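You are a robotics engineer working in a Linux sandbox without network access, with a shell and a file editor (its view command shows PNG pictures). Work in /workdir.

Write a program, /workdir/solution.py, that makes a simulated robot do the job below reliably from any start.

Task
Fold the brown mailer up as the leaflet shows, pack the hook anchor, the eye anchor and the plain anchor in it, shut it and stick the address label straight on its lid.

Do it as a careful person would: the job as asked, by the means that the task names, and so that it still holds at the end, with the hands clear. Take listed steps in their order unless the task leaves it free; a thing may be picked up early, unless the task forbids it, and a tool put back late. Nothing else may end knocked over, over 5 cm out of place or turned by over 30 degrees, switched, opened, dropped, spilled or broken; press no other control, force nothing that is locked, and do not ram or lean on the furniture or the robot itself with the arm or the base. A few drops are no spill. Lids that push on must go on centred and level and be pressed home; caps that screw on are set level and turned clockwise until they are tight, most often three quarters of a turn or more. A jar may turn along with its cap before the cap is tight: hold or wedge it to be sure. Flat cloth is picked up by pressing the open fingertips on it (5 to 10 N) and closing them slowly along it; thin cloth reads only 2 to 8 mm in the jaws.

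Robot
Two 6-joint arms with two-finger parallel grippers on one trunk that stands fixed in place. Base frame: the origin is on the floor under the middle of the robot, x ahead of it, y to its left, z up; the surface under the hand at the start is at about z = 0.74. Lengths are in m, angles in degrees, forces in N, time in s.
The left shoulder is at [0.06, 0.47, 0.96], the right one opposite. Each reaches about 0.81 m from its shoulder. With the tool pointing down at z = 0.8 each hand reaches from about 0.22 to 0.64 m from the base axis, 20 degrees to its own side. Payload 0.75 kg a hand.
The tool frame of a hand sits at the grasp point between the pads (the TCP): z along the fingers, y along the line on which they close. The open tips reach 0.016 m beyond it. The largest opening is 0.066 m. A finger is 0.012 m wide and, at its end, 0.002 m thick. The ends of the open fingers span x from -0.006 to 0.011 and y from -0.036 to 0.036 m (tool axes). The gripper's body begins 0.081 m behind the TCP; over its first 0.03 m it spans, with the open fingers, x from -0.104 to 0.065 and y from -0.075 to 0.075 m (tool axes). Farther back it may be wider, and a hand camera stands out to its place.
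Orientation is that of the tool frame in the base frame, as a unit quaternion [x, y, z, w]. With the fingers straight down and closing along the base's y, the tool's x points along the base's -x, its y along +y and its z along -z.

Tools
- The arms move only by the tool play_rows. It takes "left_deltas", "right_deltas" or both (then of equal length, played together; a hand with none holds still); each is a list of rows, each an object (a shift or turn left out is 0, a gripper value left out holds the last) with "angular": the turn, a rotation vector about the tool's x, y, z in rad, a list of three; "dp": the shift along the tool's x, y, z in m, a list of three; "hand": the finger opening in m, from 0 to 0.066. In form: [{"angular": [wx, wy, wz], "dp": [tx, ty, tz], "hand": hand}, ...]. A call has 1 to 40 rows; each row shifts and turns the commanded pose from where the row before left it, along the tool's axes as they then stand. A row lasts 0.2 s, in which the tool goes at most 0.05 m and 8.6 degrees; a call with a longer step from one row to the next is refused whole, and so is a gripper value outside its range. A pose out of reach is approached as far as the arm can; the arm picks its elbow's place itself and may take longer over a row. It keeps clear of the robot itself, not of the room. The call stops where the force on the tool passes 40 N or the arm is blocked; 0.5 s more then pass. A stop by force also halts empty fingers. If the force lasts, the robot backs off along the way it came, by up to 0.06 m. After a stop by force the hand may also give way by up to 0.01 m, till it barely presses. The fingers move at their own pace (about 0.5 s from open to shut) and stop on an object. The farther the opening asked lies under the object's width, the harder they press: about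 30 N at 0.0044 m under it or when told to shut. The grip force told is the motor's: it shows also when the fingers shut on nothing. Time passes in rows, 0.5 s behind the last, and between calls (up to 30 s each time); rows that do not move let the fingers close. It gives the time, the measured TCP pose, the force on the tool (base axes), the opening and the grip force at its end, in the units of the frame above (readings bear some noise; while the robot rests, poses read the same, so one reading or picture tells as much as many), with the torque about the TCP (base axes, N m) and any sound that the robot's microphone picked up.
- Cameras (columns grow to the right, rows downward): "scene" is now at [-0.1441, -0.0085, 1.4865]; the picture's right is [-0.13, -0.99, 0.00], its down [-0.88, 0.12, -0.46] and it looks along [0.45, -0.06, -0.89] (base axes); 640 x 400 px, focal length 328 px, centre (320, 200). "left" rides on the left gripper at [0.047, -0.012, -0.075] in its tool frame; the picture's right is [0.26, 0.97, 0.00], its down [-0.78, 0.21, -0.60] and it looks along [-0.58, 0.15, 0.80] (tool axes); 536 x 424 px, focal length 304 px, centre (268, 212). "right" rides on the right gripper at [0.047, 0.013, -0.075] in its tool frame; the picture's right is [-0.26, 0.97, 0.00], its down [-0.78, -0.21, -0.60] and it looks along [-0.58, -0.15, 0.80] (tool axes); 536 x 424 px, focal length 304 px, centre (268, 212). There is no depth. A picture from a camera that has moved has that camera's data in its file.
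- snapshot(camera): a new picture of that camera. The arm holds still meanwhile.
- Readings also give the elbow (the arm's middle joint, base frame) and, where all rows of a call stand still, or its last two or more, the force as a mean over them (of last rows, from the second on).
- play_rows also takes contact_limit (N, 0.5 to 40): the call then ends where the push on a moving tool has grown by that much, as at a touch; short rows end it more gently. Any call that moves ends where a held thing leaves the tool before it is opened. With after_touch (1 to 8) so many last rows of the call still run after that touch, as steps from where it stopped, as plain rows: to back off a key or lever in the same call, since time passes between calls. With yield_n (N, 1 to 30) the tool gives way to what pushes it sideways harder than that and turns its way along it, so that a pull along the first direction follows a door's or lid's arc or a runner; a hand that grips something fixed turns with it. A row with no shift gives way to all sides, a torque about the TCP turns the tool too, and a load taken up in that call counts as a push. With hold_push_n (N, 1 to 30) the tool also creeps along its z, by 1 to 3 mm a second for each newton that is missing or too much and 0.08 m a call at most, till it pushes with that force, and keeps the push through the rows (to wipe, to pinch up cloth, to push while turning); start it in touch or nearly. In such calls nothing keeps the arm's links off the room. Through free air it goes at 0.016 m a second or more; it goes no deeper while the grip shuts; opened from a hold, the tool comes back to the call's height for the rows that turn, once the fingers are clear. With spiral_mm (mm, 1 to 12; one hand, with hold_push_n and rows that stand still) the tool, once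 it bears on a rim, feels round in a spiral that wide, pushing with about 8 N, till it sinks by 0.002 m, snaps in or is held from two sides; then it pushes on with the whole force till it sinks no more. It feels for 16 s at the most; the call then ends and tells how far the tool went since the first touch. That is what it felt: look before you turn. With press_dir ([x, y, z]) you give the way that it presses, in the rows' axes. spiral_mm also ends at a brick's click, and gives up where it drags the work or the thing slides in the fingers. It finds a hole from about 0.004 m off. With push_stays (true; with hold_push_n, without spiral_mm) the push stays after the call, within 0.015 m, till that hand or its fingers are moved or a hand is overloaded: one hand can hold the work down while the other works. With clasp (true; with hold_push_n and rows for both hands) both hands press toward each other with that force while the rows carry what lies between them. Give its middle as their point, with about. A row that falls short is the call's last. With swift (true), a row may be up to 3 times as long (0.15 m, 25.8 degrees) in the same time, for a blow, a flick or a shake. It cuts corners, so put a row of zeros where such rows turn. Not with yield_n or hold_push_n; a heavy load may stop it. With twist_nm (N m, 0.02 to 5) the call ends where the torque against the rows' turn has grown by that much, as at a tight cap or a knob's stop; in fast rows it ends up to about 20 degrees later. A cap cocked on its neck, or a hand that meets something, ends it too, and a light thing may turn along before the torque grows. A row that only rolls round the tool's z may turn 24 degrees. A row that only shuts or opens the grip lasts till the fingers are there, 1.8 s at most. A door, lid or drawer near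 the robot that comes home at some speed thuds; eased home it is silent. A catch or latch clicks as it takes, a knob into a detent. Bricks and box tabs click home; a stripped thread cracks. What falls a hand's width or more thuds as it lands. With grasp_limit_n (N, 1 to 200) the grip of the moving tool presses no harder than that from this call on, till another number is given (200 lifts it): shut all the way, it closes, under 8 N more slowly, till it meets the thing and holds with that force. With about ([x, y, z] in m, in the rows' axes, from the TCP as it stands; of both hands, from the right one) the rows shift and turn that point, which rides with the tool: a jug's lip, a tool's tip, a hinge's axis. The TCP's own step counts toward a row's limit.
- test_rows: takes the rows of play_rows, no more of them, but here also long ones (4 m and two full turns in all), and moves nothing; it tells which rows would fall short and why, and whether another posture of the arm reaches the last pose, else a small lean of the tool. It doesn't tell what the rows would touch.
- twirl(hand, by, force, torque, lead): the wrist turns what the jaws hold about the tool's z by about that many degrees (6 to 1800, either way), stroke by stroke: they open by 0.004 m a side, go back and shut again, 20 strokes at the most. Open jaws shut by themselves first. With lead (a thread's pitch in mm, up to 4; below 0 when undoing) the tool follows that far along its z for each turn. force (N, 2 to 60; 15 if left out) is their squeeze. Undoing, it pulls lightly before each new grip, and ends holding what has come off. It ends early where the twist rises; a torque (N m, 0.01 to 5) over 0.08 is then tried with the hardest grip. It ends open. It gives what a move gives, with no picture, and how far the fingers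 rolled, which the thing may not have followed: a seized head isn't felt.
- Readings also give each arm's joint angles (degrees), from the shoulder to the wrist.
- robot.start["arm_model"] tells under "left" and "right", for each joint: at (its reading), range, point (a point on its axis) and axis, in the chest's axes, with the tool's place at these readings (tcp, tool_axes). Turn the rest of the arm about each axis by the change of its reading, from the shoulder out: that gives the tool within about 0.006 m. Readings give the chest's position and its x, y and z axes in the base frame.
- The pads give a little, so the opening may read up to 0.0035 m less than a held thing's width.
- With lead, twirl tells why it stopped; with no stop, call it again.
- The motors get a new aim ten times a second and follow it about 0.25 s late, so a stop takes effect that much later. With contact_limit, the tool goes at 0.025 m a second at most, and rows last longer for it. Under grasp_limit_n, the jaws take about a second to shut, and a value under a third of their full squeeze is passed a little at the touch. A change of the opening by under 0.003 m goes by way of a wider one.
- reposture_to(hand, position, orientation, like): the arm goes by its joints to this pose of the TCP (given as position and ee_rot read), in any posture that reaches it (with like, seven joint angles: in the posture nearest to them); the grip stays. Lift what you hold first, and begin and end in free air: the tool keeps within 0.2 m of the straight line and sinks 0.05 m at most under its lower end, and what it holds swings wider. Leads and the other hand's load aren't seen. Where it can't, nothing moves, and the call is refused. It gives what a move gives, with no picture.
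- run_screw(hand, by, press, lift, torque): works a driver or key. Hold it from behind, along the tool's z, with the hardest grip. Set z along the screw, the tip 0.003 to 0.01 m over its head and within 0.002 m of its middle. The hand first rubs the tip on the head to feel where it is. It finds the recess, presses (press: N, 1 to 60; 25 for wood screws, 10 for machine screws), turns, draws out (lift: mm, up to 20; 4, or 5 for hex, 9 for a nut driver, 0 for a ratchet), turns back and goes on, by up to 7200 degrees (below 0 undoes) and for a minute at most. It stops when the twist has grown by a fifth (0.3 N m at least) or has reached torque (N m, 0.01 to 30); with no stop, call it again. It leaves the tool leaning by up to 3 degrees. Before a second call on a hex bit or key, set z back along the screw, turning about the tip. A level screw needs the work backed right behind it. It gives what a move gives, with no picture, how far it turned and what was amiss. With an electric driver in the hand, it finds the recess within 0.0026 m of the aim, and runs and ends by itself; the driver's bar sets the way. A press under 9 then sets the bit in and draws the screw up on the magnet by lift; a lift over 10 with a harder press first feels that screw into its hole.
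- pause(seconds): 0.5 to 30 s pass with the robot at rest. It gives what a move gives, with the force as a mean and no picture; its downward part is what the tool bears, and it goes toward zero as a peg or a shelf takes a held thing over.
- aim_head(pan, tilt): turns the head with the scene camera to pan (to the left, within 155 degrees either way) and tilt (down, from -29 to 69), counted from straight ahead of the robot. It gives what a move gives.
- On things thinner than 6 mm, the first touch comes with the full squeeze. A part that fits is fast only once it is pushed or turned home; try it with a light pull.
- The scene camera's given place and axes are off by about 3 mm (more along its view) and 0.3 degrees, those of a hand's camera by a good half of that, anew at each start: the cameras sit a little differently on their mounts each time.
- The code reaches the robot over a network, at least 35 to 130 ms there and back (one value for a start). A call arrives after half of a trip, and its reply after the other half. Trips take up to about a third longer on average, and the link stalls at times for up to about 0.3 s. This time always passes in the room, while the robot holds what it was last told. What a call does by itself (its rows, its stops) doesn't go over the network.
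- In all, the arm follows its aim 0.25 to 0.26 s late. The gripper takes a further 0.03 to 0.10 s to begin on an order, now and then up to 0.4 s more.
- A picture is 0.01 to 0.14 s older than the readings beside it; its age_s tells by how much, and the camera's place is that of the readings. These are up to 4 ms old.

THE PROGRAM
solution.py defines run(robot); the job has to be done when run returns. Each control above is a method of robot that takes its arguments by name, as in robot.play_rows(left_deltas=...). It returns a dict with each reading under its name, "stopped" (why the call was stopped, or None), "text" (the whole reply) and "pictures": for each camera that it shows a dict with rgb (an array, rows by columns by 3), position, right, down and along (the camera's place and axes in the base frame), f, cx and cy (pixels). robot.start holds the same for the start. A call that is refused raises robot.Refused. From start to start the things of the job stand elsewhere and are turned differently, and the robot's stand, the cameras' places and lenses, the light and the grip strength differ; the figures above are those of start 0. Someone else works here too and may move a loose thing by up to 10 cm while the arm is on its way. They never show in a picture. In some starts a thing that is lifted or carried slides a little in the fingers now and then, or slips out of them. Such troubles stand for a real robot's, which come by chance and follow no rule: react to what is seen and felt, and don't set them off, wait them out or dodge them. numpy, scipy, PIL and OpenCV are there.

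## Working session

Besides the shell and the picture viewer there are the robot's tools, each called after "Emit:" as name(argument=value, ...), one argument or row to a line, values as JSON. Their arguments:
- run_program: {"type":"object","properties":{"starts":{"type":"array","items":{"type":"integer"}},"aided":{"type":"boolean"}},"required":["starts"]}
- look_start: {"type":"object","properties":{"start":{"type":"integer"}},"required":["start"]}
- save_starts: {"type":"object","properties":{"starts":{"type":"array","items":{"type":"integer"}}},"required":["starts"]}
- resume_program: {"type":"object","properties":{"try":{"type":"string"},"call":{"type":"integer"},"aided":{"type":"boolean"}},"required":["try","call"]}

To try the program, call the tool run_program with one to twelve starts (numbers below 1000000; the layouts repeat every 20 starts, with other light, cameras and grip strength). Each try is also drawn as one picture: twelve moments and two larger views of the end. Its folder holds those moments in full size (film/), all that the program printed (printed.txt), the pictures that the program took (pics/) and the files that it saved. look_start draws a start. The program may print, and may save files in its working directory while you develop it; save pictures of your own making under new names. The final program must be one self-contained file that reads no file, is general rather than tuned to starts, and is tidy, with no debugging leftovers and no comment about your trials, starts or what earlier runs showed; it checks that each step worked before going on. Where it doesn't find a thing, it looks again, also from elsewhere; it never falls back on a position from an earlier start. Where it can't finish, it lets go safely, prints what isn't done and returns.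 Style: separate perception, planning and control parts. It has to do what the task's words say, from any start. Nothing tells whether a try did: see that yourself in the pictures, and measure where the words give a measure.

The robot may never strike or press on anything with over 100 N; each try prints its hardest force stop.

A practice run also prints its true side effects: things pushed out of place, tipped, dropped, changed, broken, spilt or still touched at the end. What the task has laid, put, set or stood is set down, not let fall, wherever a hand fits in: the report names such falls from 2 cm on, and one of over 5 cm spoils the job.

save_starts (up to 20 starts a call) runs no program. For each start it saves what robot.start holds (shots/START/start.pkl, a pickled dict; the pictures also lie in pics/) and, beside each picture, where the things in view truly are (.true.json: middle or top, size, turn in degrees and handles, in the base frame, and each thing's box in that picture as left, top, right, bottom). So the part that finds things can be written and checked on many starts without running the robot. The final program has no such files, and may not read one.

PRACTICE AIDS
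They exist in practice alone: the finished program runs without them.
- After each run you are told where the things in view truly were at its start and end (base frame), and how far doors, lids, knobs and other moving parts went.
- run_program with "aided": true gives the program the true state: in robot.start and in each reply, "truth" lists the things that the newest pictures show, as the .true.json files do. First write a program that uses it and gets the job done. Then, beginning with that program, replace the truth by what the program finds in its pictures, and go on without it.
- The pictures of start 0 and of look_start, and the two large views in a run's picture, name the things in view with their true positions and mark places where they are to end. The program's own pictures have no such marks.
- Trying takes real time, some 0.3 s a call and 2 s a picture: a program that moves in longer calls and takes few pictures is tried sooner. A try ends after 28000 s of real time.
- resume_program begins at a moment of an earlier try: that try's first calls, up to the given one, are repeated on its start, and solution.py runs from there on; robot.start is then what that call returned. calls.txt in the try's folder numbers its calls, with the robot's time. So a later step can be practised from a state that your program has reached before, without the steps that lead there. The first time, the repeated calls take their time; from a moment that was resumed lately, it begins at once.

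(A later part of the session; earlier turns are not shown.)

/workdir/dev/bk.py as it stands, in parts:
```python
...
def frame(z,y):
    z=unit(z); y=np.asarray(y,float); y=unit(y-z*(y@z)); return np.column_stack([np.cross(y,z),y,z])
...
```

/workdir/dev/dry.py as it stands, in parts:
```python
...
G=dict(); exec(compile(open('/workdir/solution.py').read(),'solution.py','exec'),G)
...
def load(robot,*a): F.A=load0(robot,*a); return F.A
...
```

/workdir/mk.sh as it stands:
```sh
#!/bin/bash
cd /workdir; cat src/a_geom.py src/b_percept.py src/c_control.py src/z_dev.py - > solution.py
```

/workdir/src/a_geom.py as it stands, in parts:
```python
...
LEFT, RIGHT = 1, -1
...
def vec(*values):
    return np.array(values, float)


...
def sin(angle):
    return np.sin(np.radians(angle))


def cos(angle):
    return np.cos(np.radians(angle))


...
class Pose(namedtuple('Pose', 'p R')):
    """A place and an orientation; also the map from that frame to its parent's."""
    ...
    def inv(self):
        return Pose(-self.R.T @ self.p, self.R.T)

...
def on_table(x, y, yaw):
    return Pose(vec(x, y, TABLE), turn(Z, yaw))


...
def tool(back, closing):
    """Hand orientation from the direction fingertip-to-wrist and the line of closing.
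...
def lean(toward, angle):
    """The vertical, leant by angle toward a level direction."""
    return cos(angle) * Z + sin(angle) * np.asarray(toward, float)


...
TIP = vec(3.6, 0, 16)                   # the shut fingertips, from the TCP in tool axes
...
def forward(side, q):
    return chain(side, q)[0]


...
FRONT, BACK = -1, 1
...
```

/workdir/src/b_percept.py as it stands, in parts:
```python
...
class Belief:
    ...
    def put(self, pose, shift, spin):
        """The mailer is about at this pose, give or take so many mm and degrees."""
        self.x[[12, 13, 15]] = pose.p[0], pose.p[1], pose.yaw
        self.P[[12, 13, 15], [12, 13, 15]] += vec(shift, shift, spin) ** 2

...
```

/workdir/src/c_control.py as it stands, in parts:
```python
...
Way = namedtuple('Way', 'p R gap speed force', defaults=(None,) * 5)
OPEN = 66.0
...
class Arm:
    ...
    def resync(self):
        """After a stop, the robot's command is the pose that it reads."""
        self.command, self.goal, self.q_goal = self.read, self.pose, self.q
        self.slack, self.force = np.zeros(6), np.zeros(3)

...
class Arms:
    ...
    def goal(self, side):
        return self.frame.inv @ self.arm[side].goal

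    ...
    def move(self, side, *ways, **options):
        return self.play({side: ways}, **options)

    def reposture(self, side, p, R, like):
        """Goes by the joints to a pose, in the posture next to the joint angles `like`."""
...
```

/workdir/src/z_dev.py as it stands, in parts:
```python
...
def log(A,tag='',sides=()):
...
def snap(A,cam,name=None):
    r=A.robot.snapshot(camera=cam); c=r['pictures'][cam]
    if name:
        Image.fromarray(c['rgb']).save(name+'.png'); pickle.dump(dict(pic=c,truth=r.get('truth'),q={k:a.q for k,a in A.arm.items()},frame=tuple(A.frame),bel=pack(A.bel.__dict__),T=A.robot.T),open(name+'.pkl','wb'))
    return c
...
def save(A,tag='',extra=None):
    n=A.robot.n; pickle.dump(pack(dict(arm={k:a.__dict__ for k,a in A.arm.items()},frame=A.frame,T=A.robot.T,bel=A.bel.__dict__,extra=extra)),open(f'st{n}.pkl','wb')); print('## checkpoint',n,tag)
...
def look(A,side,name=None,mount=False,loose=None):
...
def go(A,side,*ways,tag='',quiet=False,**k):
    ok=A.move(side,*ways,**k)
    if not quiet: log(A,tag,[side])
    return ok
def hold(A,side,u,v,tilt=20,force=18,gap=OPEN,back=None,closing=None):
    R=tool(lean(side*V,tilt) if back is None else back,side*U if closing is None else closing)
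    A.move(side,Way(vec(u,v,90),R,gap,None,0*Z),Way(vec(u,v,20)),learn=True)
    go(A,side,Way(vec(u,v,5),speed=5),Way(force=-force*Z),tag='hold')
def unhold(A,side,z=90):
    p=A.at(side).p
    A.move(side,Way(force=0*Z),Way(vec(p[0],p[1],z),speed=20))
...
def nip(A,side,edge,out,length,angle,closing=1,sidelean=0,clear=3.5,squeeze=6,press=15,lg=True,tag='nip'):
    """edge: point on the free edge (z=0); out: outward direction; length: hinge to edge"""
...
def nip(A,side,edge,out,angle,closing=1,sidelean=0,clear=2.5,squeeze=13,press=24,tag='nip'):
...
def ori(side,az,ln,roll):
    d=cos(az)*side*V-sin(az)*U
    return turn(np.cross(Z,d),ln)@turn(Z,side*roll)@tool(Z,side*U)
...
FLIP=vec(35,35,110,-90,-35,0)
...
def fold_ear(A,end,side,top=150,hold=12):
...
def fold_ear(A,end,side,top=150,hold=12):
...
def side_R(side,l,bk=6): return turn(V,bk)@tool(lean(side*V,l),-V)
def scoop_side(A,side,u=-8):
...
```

Emit:
resume_program(
  try="035_start18",
  call=129,
  aided=true,
)

```text
start 18: the program ran to its end; ended at 278 s after 8 calls; force stops 0; side effects: parcel is still touched; picture: runs/036_start18/film.png
truly, at the start (base frame, m): brown mailer middle [0.323, -0.007, 0.741], turned -89.0 degrees; hook anchor middle [0.396, -0.319, 0.755], turned -90.0 degrees; brown mailer inside top [0.327, -0.006, 0.743], turned -89.0 degrees; eye anchor middle [0.461, -0.319, 0.755], turned -90.0 degrees; plain anchor middle [0.527, -0.3, 0.756], turned -90.0 degrees; address label middle [0.493, 0.302, 0.815], turned -59.0 degrees; brown mailer left outer wall middle [0.321, 0.121, 0.741], turned to -0.0 degrees (shut 90.0, open 0.0); brown mailer left wall top middle [0.321, 0.153, 0.741], turned to 0.0 degrees (shut 90.0, open 0.0); brown mailer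 left back ear middle [0.406, 0.114, 0.741], turned to 0.0 degrees (shut 90.0, open 0.0); brown mailer left inner wall middle [0.321, 0.185, 0.741], turned to 0.0 degrees (shut 90.0, open 0.0); brown mailer left front ear middle [0.237, 0.112, 0.741], turned to -0.0 degrees (shut 90.0, open 0.0); brown mailer back wall middle [0.408, -0.006, 0.741], turned to -0.0 degrees (shut 90.0, open 0.0); brown mailer front wall middle [0.237, -0.007, 0.741], turned to 0.0 degrees (shut 90.0, open 0.0); brown mailer left lid wing middle [0.492, 0.104, 0.741], turned to 0.0 degrees (shut 90.0, open 0.0); brown mailer lid middle [0.492, -0.005, 0.741], turned to -0.0 degrees (shut 90.0, open 0.0); brown mailer right inner wall middle [0.325, -0.198, 0.741], turned to 0.0 degrees (shut 90.0, open 0.0)
truly, at the end (base frame, m): brown mailer middle [0.342, 0.026, 0.741], turned -90.0 degrees; hook anchor middle [0.396, -0.319, 0.755], turned -90.0 degrees; brown mailer inside top [0.346, 0.026, 0.743], turned -90.0 degrees; eye anchor middle [0.461, -0.319, 0.755], turned -90.0 degrees; address label middle [0.493, 0.302, 0.815], turned -59.0 degrees; brown mailer right inner wall middle [0.342, -0.065, 0.772], turned to 100.2 degrees (shut 90.0, open 0.0); brown mailer right outer wall middle [0.342, -0.072, 0.771], turned to 89.6 degrees (shut 90.0, open 0.0); brown mailer right wall top middle [0.342, -0.069, 0.8], turned to 79.0 degrees (shut 90.0, open 0.0); brown mailer front wall middle [0.284, 0.026, 0.77], turned to 86.6 degrees (shut 90.0, open 0.0); brown mailer left outer wall middle [0.341, 0.154, 0.742], turned to 0.7 degrees (shut 90.0, open 0.0); brown mailer back wall middle [0.401, 0.027, 0.771], turned to 84.8 degrees (shut 90.0, open 0.0); brown mailer left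 back ear middle [0.404, 0.146, 0.769], turned to -7.7 degrees (shut 90.0, open 0.0); brown mailer left wall top middle [0.341, 0.186, 0.742], turned to -0.1 degrees (shut 90.0, open 0.0); brown mailer lid middle [0.408, 0.027, 0.854], turned to 1.1 degrees (shut 90.0, open 0.0); brown mailer left lid wing middle [0.407, 0.135, 0.855], turned to -0.6 degrees (shut 90.0, open 0.0); brown mailer left inner wall middle [0.341, 0.218, 0.743], turned to -0.0 degrees (shut 90.0, open 0.0)
truly, parts that move: brown mailer left outer wall turns from 90 (shut) to 0 (open) degrees: -0 at the start, -0.1 to 0.7 on the way, 0.7 at the end; brown mailer left wall top turns from 90 (shut) to 0 (open) degrees: 0 at the start, -0.1 to 0 on the way, -0.1 at the end; brown mailer left back ear turns from 90 (shut) to 0 (open) degrees: 0 at the start, -7.9 to 0 on the way, -7.7 at the end; brown mailer left inner wall turns from 90 (shut) to 0 (open) degrees: 0 at the start, 0 to 0.1 on the way, -0 at the end; brown mailer left front ear turns from 90 (shut) to 0 (open) degrees: -0 at the start, -13.2 to -0 on the way, -13.1 at the end; brown mailer back wall turns from 90 (shut) to 0 (open) degrees: -0 at the start, -0 to 92.3 on the way, 84.8 at the end; brown mailer front wall turns from 90 (shut) to 0 (open) degrees: 0 at the start, 0 to 91.8 on the way, 86.6 at the end; brown mailer left lid wing turns from 90 (shut) to 0 (open) degrees: 0 at the start, -0.6 to 0.2 on the way, -0.6 at the end
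130 still r(-7,-94,23) e(1,1,3) F(-5,-9,4) w8.7 | F=87 B=85 lfe=-13 rfe=90 lbe=-8 rbe=90 Ro=90 Rt=70 Ri=111 box(3,3,1 y-1 t0)
clock: 269.7
left_position: [0.3277, 0.0757, 0.7579]
left_ee_rot: [0.98, -0.039, 0.006, 0.193]
left_ft_force: [0.3, 0.4, 20.1]
left_mean force: [0.3, 0.29, 19.7]
left_torque: [-0.08, -0.02, -0.06]
left_width: 0.0
left_grip_force: 24.2
left_joint angles: [49.9, 35.2, 0.0, 104.2, 32.6, 27.1, -162.3]
left_elbow: [0.2012, 0.3012, 1.1747]
right_position: [0.3288, -0.068, 0.7816]
right_ee_rot: [0.998, 0.003, -0.06, -0.028]
right_ft_force: [-5.1, -9.5, 4.5]
right_mean force: [-4.97, -9.51, 5.3]
right_torque: [0.0, -0.03, 0.04]
right_width: 0.0087
right_grip_force: 12.3
right_joint angles: [53.1, 40.6, 0.0, 83.8, -171.1, -57.4, 47.9]
right_elbow: [0.202, -0.2816, 1.1508]
right joints allow a turn about the tool's z of: [120.0, -220.0]
chest position: [-0.0004, -0.0001, 0.96]
chest axes: [[1.0, 0.0, 0.0003], [0.0, 1.0, 0.0001], [-0.0003, -0.0001, 1.0]]
head pan, tilt: [-0.1, 60.1]
131 down 16 r(-7,-94,23) e(1,1,7) F(-7,-13,10) w8.7 | F=87 B=85 lfe=-13 rfe=90 lbe=-8 rbe=90 Ro=90 Rt=70 Ri=110 box(3,3,1 y-1 t0)
132 down 13 r(-7,-94,22) e(1,1,9) F(-1,-4,15) w8.9 | F=87 B=85 lfe=-13 rfe=90 lbe=-8 rbe=90 Ro=90 Rt=75 Ri=105 box(3,3,1 y-1 t0)
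133 down 10 r(-6,-94,21) e(2,1,11) F(-5,-9,18) w8.3 | F=87 B=85 lfe=-13 rfe=90 lbe=-8 rbe=90 Ro=90 Rt=80 Ri=101 box(3,3,1 y-1 t0)
134 down 7 r(-6,-94,21) e(2,1,14) F(-2,-8,21) w8.4 | F=87 B=85 lfe=-13 rfe=90 lbe=-8 rbe=90 Ro=90 Rt=80 Ri=101 box(3,3,1 y-1 t0)
135 open14 r(-7,-91,11) e(1,4,4) F(-2,-4,4) w14.5 | F=87 B=85 lfe=-13 rfe=90 lbe=-8 rbe=90 Ro=90 Rt=79 Ri=100 box(3,3,1 y-1 t0)
136 open24 r(-8,-90,11) e(0,5,4) F(-1,-3,3) w23.7 | F=87 B=85 lfe=-13 rfe=90 lbe=-8 rbe=90 Ro=90 Rt=79 Ri=100 box(3,3,1 y-1 t0)
```

View /workdir/v/a.png

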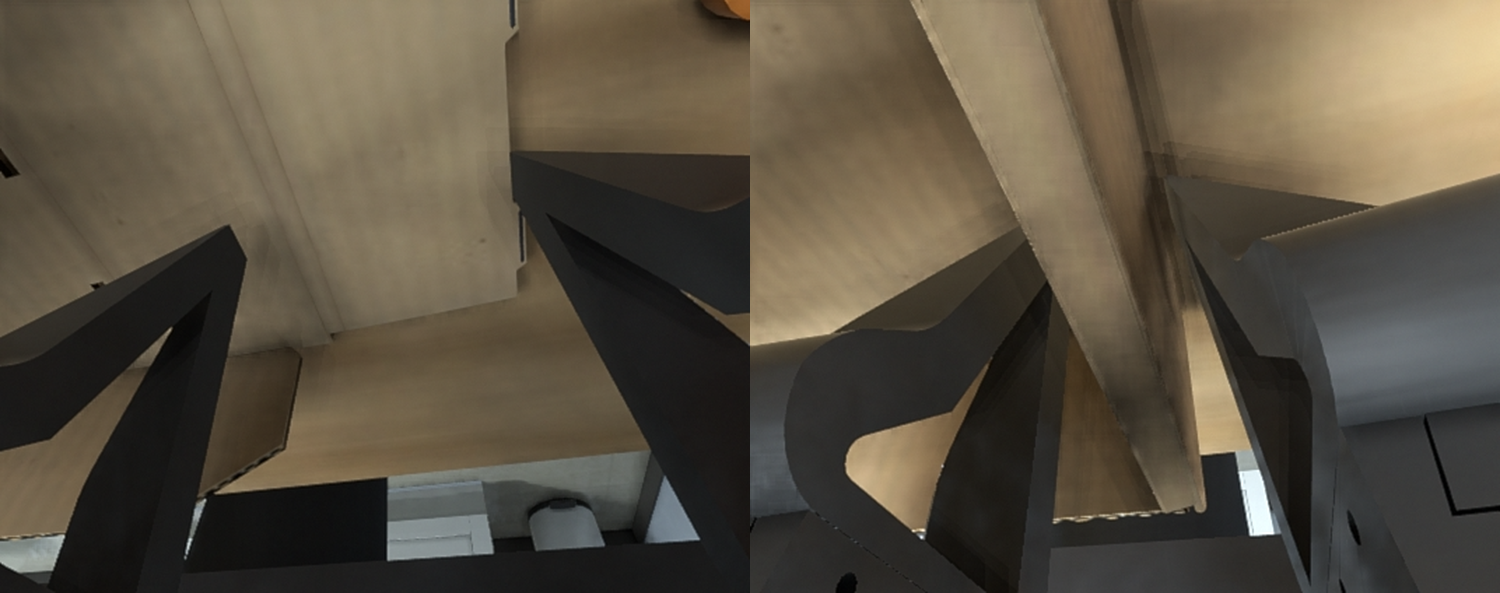

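```bash
cd /workdir; python3 - <<'E'
s=open('src/c_control.py').read()
s=s.replace('''        """After a stop, the robot's command is the pose that it reads."""
        self.command, self.goal, self.q_goal = self.read, self.pose, self.q
''','''        """After a stop, the arm has sagged from the pose that it took as its command."""
        self.command = forward(self.side, self.q + self.bias) @ Pose(-TIP, np.eye(3))
        self.goal, self.q_goal = self.pose, self.q
''')
open('src/c_control.py','w').write(s)
E
cat >> src/z_dev.py <<'E'
def roll_side(A,side,u=-8):
    def W(I,l,g,speed=6):
        R=side_R(side,l); return Way(vec(u,side*I[0],I[1])-side*R[:,1]*g/2,R,g,speed)
    A.move(side,W((215,100),25,52,20),W((205,60),25,52,20),learn=True)
    go(A,side,*[W((101+120*cos(a),120*sin(a)-18),25,52,10) for a in (42,55,65,78,90)],*[W(*x) for x in (((83,98),25,52),((68,88),25,52),((58,76),25,54),((50,62),25,57))],tag='over')
    for k in ([((51,45),21,54),((60,30),15,44)],[((76,20),8,26)],[((89,16),3,12)]):
        if not go(A,side,*[W(*x) for x in k],tag=str(k[-1])): go(A,side,W(*k[-1]),tag='again')
        print([l for l in A.robot.last['text'].split('\n') if not l.startswith(('left','right','chest','head','clock'))])
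    go(A,side,Way(gap=0),Way(),Way(),Way(force=-8*Z),Way(),tag='shut')
    print([l for l in A.robot.last['text'].split('\n') if not l.startswith(('left','right','chest','head','clock'))],[k for k in A.robot.last if not k.startswith(('left','right'))])
def carry(A,side,target):
    T=A.goal(side); rel=A.frame.inv@target; rel=Pose(rel.p*[1,1,0],rel.R); G=rel@T
    go(A,side,Way(force=0*Z),Way(G.p,G.R,speed=15),Way(),tag='carry')
    A.bel.put(target,3,1.5); A.frame=A.bel.place
E
./mk.sh <<'E'
def run(robot):
    A=load(robot,'035',117)
    side=RIGHT
    roll_side(A,side)
    unhold(A,LEFT,130)
    carry(A,side,on_table(345,-90,0)); log(A,'moved',[side])
    go(A,side,Way(gap=30),Way(),Way(vec(-8,-95,90),speed=15),tag='up')
    A.move(side,Way(vec(-8,-60,110),tool(lean(-V,20),-V),OPEN),learn=True); look(A,side)
    go(A,side,Way(vec(-8,-95,75),side_R(side,12),0),Way(vec(-8,-95,62),speed=4),Way(force=-10*Z),Way(),tag='top')
    go(A,side,Way(force=0*Z),Way(vec(-8,-95,90)),tag='off')
    hold(A,RIGHT,-8,-30,gap=0,back=lean(-V,20),closing=-V); save(A,'right done')
    side=LEFT
    nip(A,side,vec(-6,218.5,0),V,38,closing=-1)
    A.reposture(side,vec(60,200,130),ori(side,0,45,-60),FLIP)
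    fold_ear(A,BACK,side)
    A.move(side,Way(vec(0,190,90)))
    fold_ear(A,FRONT,side); save(A,'ears')
    A.move(side,Way(vec(-8,190,90)))
    scoop_side(A,side); snap(A,'scene','scooped'); save(A,'scooped')
    roll_side(A,side); snap(A,'scene','rolled'); log(A); save(A,'rolled')
E
python3 dev/dry.py 2>&1 | grep -v '^\[' | tail -20
```

```text
joint 3 run:982 carry:975 [ -8. -95.  16.] [  53.   41.   85. -172.  -55.   48.]
joint 3 run:983 [ -8. -95.  90.] [  43.   20.  106. -172.  -57.   39.]
joint 7 run:984 [ -8. -83.  97.] [  42.   18.  108. -168.  -51.   36.]
joint 4 run:989 nip:923 [ -6. 180.  22.] [  62.   66.   43.  -18.  105. -118.]
joint 4 run:989 nip:925 [ -6. 180.  22.] [  62.   66.   43.  -18.  105. -118.]
feeder -11 run:991 fold_ear:928 [ 91. 160.  41.] 
feeder -3 run:991 fold_ear:930 [ 91. 142.  24.] 
feeder -3 run:991 fold_ear:931 [ 59. 141.  16.] 
feeder 2 run:991 fold_ear:934 [ 22. 158.  56.] 
plate 0 run:993 fold_ear:928 [-93. 159.  41.] 
plate -1 run:993 fold_ear:930 [-93. 141.  24.] 
plate 1 run:993 fold_ear:931 [-88. 133.  16.] 
feeder -11 run:995 scoop_side:939 [ -8. 202.  43.] 
feeder -19 run:995 scoop_side:941 [ -8. 200.  22.] 
feeder -18 run:995 scoop_side:943 [ -8. 196.  22.] 
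feeder -9 run:996 roll_side:966 [ -9. 229.  49.] 
feeder -7 run:996 roll_side:967 [ -9. 221.  50.] 
joint 2 run:996 roll_side:969 [-8. 95. 16.] [  57.   51.   64. -173.  -65.   54.]
joint 2 run:996 roll_side:971 [-8. 95. 16.] [  57.   51.   64. -173.  -65.   54.]
time 129
```

```bash
cd /workdir; ls; ls runs | tail -5; wc -l src/*.py; cat mk.sh
```

```text
dev
mk.sh
mont.py
pics
runs
shots
solution.py
src
start0
v
032_start18
033_start18
034_start18
035_start18
036_start18
  228 src/a_geom.py
  306 src/b_percept.py
  162 src/c_control.py
  280 src/z_dev.py
  976 total
#!/bin/bash
cd /workdir; cat src/a_geom.py src/b_percept.py src/c_control.py src/z_dev.py - > solution.py
```

```bash
cd /workdir; cat src/a_geom.py; cat src/c_control.py
```

```text
"""Folds a roll-end mailer, packs three anchors in it, shuts it and labels it.

Lengths are in mm and angles in degrees. The mailer's frame has its origin on the table
under the middle of the base, u (x) toward the lid, v (y) to the left and z up.
"""
from collections import namedtuple

import cv2
import numpy as np
from scipy import ndimage
from scipy.optimize import least_squares, minimize
from scipy.spatial.transform import Rotation

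# ======================================================================================
# Geometry
# ======================================================================================

U, V, Z = np.eye(3)
LEFT, RIGHT = 1, -1
HAND = {LEFT: 'left', RIGHT: 'right'}
TABLE = 740.0


def vec(*values):
    return np.array(values, float)


def unit(v):
    return np.asarray(v, float) / np.linalg.norm(v)


def at_most(v, length):
    return v * min(1, length / max(np.linalg.norm(v), 1e-9))


def sin(angle):
    return np.sin(np.radians(angle))


def cos(angle):
    return np.cos(np.radians(angle))


def atan2(y, x):
    return np.degrees(np.arctan2(y, x))


def wrap(angle):
    return (angle + 180) % 360 - 180


def steps(start, end, most):
    """Evenly spaced values after start, up to and with end, at most `most` apart."""
    return np.linspace(start, end, max(1, int(np.ceil(abs(end - start) / most))) + 1)[1:]


def turn(axis, angle):
    """Rotation matrix about a unit axis."""
    cross = np.array([[0, -axis[2], axis[1]], [axis[2], 0, -axis[0]], [-axis[1], axis[0], 0]])
    return np.eye(3) + sin(angle) * cross + (1 - cos(angle)) * cross @ cross


def rotvec(matrix):
    return Rotation.from_matrix(matrix).as_rotvec()


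def from_rotvec(vector):
    return Rotation.from_rotvec(vector).as_matrix()


class Pose(namedtuple('Pose', 'p R')):
    """A place and an orientation; also the map from that frame to its parent's."""

    def __matmul__(self, other):
        return Pose(self.p + self.R @ other.p, self.R @ other.R)

    def __call__(self, points):
        return np.asarray(points, float) @ self.R.T + self.p

    @property
    def inv(self):
        return Pose(-self.R.T @ self.p, self.R.T)

    @property
    def yaw(self):
        return atan2(self.R[1, 0], self.R[0, 0])


WORLD = Pose(np.zeros(3), np.eye(3))


def on_table(x, y, yaw):
    return Pose(vec(x, y, TABLE), turn(Z, yaw))


def hinged(point, axis, angle):
    """The motion that turns by angle about a line."""
    R = turn(axis, angle)
    return Pose(point - R @ point, R)


def tool(back, closing):
    """Hand orientation from the direction fingertip-to-wrist and the line of closing.

    The hand's camera lies on the side back x closing, its bulky housing opposite."""
    z = -unit(back)
    y = unit(closing - z * (closing @ z))
    return np.column_stack([np.cross(y, z), y, z])


def lean(toward, angle):
    """The vertical, leant by angle toward a level direction."""
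    return cos(angle) * Z + sin(angle) * np.asarray(toward, float)


# ======================================================================================
# The arms' kinematics
# ======================================================================================

TIP = vec(3.6, 0, 16)                   # the shut fingertips, from the TCP in tool axes
UPPER_ARM, FOREARM, WRIST_TO_TCP = vec(59.55, 0, 300), 300.0, 200.0
JOINT_LOW, JOINT_HIGH = vec(-175, -104, 2, -175, -105, -175), vec(175, 70, 178, 175, 126, 175)


def shoulder(side):
    return vec(60, 470 * side, 960)


def chain(side, q):
    """Fingertip pose, and each joint's place and axis, at joint angles q."""
    p, R, joints = shoulder(side), np.eye(3), []
    links = (0 * Z, UPPER_ARM, FOREARM * Z, 0 * Z, 0 * Z, WRIST_TO_TCP * Z + TIP)
    for axis, angle, link in zip((-side * Z, V, V, -side * Z, V, -side * Z), q, links):
        joints.append((p, R @ axis))
        R = R @ turn(axis, angle)
        p = p + R @ link
    return Pose(p, R), joints


def forward(side, q):
    return chain(side, q)[0]


def jacobian(side, q):
    """Fingertip shift per radian of each joint."""
    tip, joints = chain(side, q)
    return np.column_stack([np.cross(axis, tip.p - p) for p, axis in joints])


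def inverse(side, pose, near):
    """Joint angles for a fingertip pose, in the posture next to `near`; None if too far."""
    wrist = pose(-TIP - WRIST_TO_TCP * Z) - shoulder(side)
    upper, kink = np.linalg.norm(UPPER_ARM), atan2(UPPER_ARM[0], UPPER_ARM[2])
    bend = (wrist @ wrist - upper ** 2 - FOREARM ** 2) / (2 * upper * FOREARM)
    if abs(bend) > 1:
        return None
    bend = np.degrees(np.arccos(bend))
    yaw = atan2(wrist[1], wrist[0])
    lift = (atan2(np.hypot(*wrist[:2]), wrist[2]) - kink
            - atan2(FOREARM * sin(bend), upper + FOREARM * cos(bend)))
    M = (turn(Z, yaw) @ turn(V, lift + bend + kink)).T @ pose.R
    q = vec(-side * yaw, lift, bend + kink, -side * atan2(M[1, 2], M[0, 2]),
            np.degrees(np.arccos(np.clip(M[2, 2], -1, 1))), -side * atan2(M[2, 1], -M[2, 0]))
    options = [near + wrap(x - near) for x in (q, q + vec(0, 0, 0, 180, -2 * q[4], 180))]
    return min(options, key=lambda x: np.abs(x - near).sum())


# ======================================================================================
# The mailer
# ======================================================================================

CARD = 3.0
WALL_U, EAR_V, SIDE_V, WING_V = 56.5, 95.0, 98.3, 87.0     # creases of the flat blank
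TOP_V, INNER_V, INNER_END = 156.5, 163.2, 218.5
LID_U, FLAP_U, FLAP_END = 114.6, 223.7, 275.5
FRONT, BACK = -1, 1

Panel = namedtuple('Panel', 'parent point axis outline')


def build_panels():
    """Every panel's parent, crease and outline (u, v) in the flat blank, parents first."""
    panels = {}

    def add(name, parent, point, outward, outline):
        panels[name] = Panel(parent, vec(*point, CARD / 2), np.cross(outward, Z),
                             np.array(outline, float))

    def mirrored(half):
        return half + [(u, -v) for u, v in reversed(half)]

    add('base', None, (0, 0), U, mirrored([(-WALL_U, SIDE_V), (WALL_U, SIDE_V)]))
    add('front', 'base', (-WALL_U, 0), -U, mirrored(
        [(-104, 0.1), (-107, 7.5), (-LID_U, 10.5), (-LID_U, EAR_V), (-WALL_U, EAR_V)]))
    add('back', 'base', (WALL_U, 0), U, mirrored([(WALL_U, EAR_V), (LID_U, EAR_V)]))
    add('lid', 'back', (LID_U, 0), U, mirrored([(LID_U, WING_V), (FLAP_U, WING_V)]))
    add('flap', 'lid', (FLAP_U, 0), U, mirrored(
        [(FLAP_U, 82), (253.5, 82), (262, 80.3), (269, 75.5), (273.8, 68.5), (FLAP_END, 60)]))
    ear = [(59, EAR_V), (59, 144), (63, 148), (96.5, 148), (110.5, 123), (112.5, EAR_V)]
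    wing = [(118, WING_V), (121, 100), (128, 111), (140, 123), (152, 131), (163, 135.5),
            (200, 135.5), (216, WING_V)]
    for side in (LEFT, RIGHT):
        def strip(v0, half0, v1, half1):
            return [(-half0, side * v0), (-half1, side * v1), (half1, side * v1),
                    (half0, side * v0)]

        for end, wall in ((FRONT, 'front'), (BACK, 'back')):
            add(('ear', end, side), wall, (0, side * EAR_V), side * V,
                [(end * u, side * v) for u, v in ear])
        add(('wing', side), 'lid', (0, side * WING_V), side * V, [(u, side * v) for u, v in wing])
        add(('outer', side), 'base', (0, side * SIDE_V), side * V,
            strip(SIDE_V, 57.5, TOP_V, 57.5))
        add(('top', side), ('outer', side), (0, side * TOP_V), side * V,
            strip(TOP_V, 57.5, INNER_V, 54))
        add(('inner', side), ('top', side), (0, side * INNER_V), side * V,
            strip(INNER_V, 54, INNER_END, 52))
    return panels


PANELS = build_panels()


def folded(name, angles):
    """The motion that takes a panel from the flat blank to where these angles put it."""
    panel = PANELS[name]
    if panel.parent is None:
        return WORLD
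    return folded(panel.parent, angles) @ hinged(panel.point, panel.axis, angles.get(name, 0))


# ======================================================================================
# Control
# ======================================================================================

class Failed(Exception):
    """A step of the job could not be done."""


# A way point of the fingertips' midpoint; what is left out stays as it was. Speed is in
# mm a row, and force is what the tips are to exert there.
Way = namedtuple('Way', 'p R gap speed force', defaults=(None,) * 5)

OPEN = 66.0
JOINT_LAG = vec(0.40, 0.60, 0.58, 0.25, 0.2, 0.4)       # degrees lost to friction
JOINT_STIFFNESS = vec(48, 265, 240, 10.4, 37, 10.4)     # N m per radian


class Arm:
    """What is known of one arm; makes the rows that bring it to true poses."""

    def __init__(self, side, reading):
        self.side, self.name = side, HAND[side]
        self.offsets = np.zeros(6)      # true joint angles less the read ones
        self.bias = np.zeros(6)         # commanded lead that makes up for sag
        self.update(reading)
        self.gap = self.width
        self.resync()

    def update(self, reading):
        name = self.name
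        self.read = Pose(1000 * vec(*reading[name + '_position']),
                         Rotation.from_quat(reading[name + '_ee_rot']).as_matrix())
        self.width = 1000 * reading[name + '_width']
        self.felt = vec(*reading[name + '_ft_force'])
        q = np.delete(reading[name + '_joint angles'], 2)
        J = jacobian(self.side, q) * np.pi / 180
        self.q = q + np.linalg.pinv(J) @ (self.read(TIP) - forward(self.side, q).p)

    def resync(self):
        """After a stop, the arm has sagged from the pose that it took as its command."""
        self.command = forward(self.side, self.q + self.bias) @ Pose(-TIP, np.eye(3))
        self.goal, self.q_goal = self.pose, self.q
        self.slack, self.force = np.zeros(6), np.zeros(3)

    def calibrate(self, offsets):
        self.offsets = offsets
        self.goal = forward(self.side, self.q_goal + offsets)

    @property
    def pose(self):
        return forward(self.side, self.q + self.offsets)

    def row_to(self, goal, gap, force):
        q = inverse(self.side, goal, self.q_goal)
        if q is None or (q < JOINT_LOW).any() or (q > JOINT_HIGH).any():
            raise Failed(f'a pose is out of the {self.name} arm\'s reach')
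        q = q - self.offsets
        self.slack = np.clip(self.slack + (q - self.q_goal) / 0.08, -1, 1)
        if force.any() and np.allclose(q, self.q_goal):
            self.slack *= 0.3
        push = np.degrees(jacobian(self.side, q).T @ force / 1000 / JOINT_STIFFNESS)
        command = (forward(self.side, q + JOINT_LAG * self.slack + self.bias + push)
                   @ Pose(-TIP, np.eye(3)))
        step = self.command.inv @ command
        shift, spin = at_most(step.p, 49), at_most(rotvec(step.R), np.radians(8.5))
        self.command = self.command @ Pose(shift, from_rotvec(spin))
        self.goal, self.q_goal, self.gap, self.force = goal, q, gap, force
        return {'dp': (shift / 1000).tolist(), 'angular': spin.tolist(), 'hand': gap / 1000}

    def learn(self):
        """Leads the joints by what they still lack, and takes up their friction that way."""
        if not self.force.any():
            lack = self.q_goal - self.q
            self.bias = self.bias + 0.7 * lack
            self.slack = np.where(np.abs(lack) > 0.2 * JOINT_LAG, np.sign(lack), self.slack)


class Arms:
    """Moves the hands along way points given in a frame of choice."""

    SPEED, TURN_RATE, FORCE_RATE, MOST_ROWS = 35.0, 6.5, 6.0, 40

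    def __init__(self, robot):
        self.robot = robot
        self.arm = {side: Arm(side, robot.start) for side in HAND}
        self.frame = WORLD
        self.clicks = 0

    def at(self, side):
        """Where the fingertips are, by the readings."""
        return self.frame.inv @ self.arm[side].pose

    def goal(self, side):
        return self.frame.inv @ self.arm[side].goal

    def take(self, reply):
        for arm in self.arm.values():
            arm.update(reply)
        self.clicks += reply['text'].count('click')
        return reply

    def wait(self, seconds):
        self.take(self.robot.pause(seconds=seconds))

    def rows(self, side, way):
        """How many rows a way point takes, and the function that makes the i-th of n."""
        arm, frame = self.arm[side], self.frame
        start, gap0, force0 = arm.goal, arm.gap, arm.force
        shift = np.zeros(3) if way.p is None else frame(way.p) - start.p
        spin = np.zeros(3) if way.R is None else rotvec(start.R.T @ frame.R @ way.R)
        gap = gap0 if way.gap is None else way.gap
        force = force0 if way.force is None else frame.R @ way.force
        count = max(1, np.linalg.norm(shift) / (way.speed or self.SPEED),
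                    np.degrees(np.linalg.norm(spin)) / self.TURN_RATE,
                    np.linalg.norm(force - force0) / self.FORCE_RATE)

        def row(share):
            goal = Pose(start.p + share * shift, start.R @ from_rotvec(share * spin))
            return arm.row_to(goal, gap0 + share * (gap - gap0),
                              force0 + share * (force - force0))

        return int(np.ceil(count - 1e-6)), row

    def play(self, paths, learn=False, **options):
        """Plays way points for one or both hands together. Tells whether all were played."""
        rows = {side: [] for side in paths}
        for i in range(max(map(len, paths.values()))):
            legs = {side: self.rows(side, path[i] if i < len(path) else Way())
                    for side, path in paths.items()}
            count = max(n for n, _ in legs.values())
            for side, (_, row) in legs.items():
                rows[side] += [row((k + 1) / count) for k in range(count)]
        for i in range(0, len(rows[next(iter(rows))]), self.MOST_ROWS):
            deltas = {HAND[side] + '_deltas': rows[side][i:i + self.MOST_ROWS] for side in rows}
            reply = self.take(self.robot.play_rows(**deltas, **options))
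            if reply['stopped'] or 'short' in reply['text']:
                for side in paths:
                    self.arm[side].resync()
                return False
        if learn:
            for side in paths:
                self.arm[side].learn()
        return True

    def move(self, side, *ways, **options):
        return self.play({side: ways}, **options)

    def reposture(self, side, p, R, like):
        """Goes by the joints to a pose, in the posture next to the joint angles `like`."""
        arm = self.arm[side]
        q = inverse(side, self.frame @ Pose(p, R), like)
        if q is None:
            raise Failed(f'a pose is out of the {arm.name} arm\'s reach')
        tcp = forward(side, q - arm.offsets) @ Pose(-TIP, np.eye(3))
        self.take(self.robot.reposture_to(
            hand=arm.name, position=(tcp.p / 1000).tolist(),
            orientation=Rotation.from_matrix(tcp.R).as_quat().tolist(),
            like=np.insert(q - arm.offsets, 2, 0).tolist()))
        arm.resync()
        arm.command, arm.bias[3:] = tcp, 0
```

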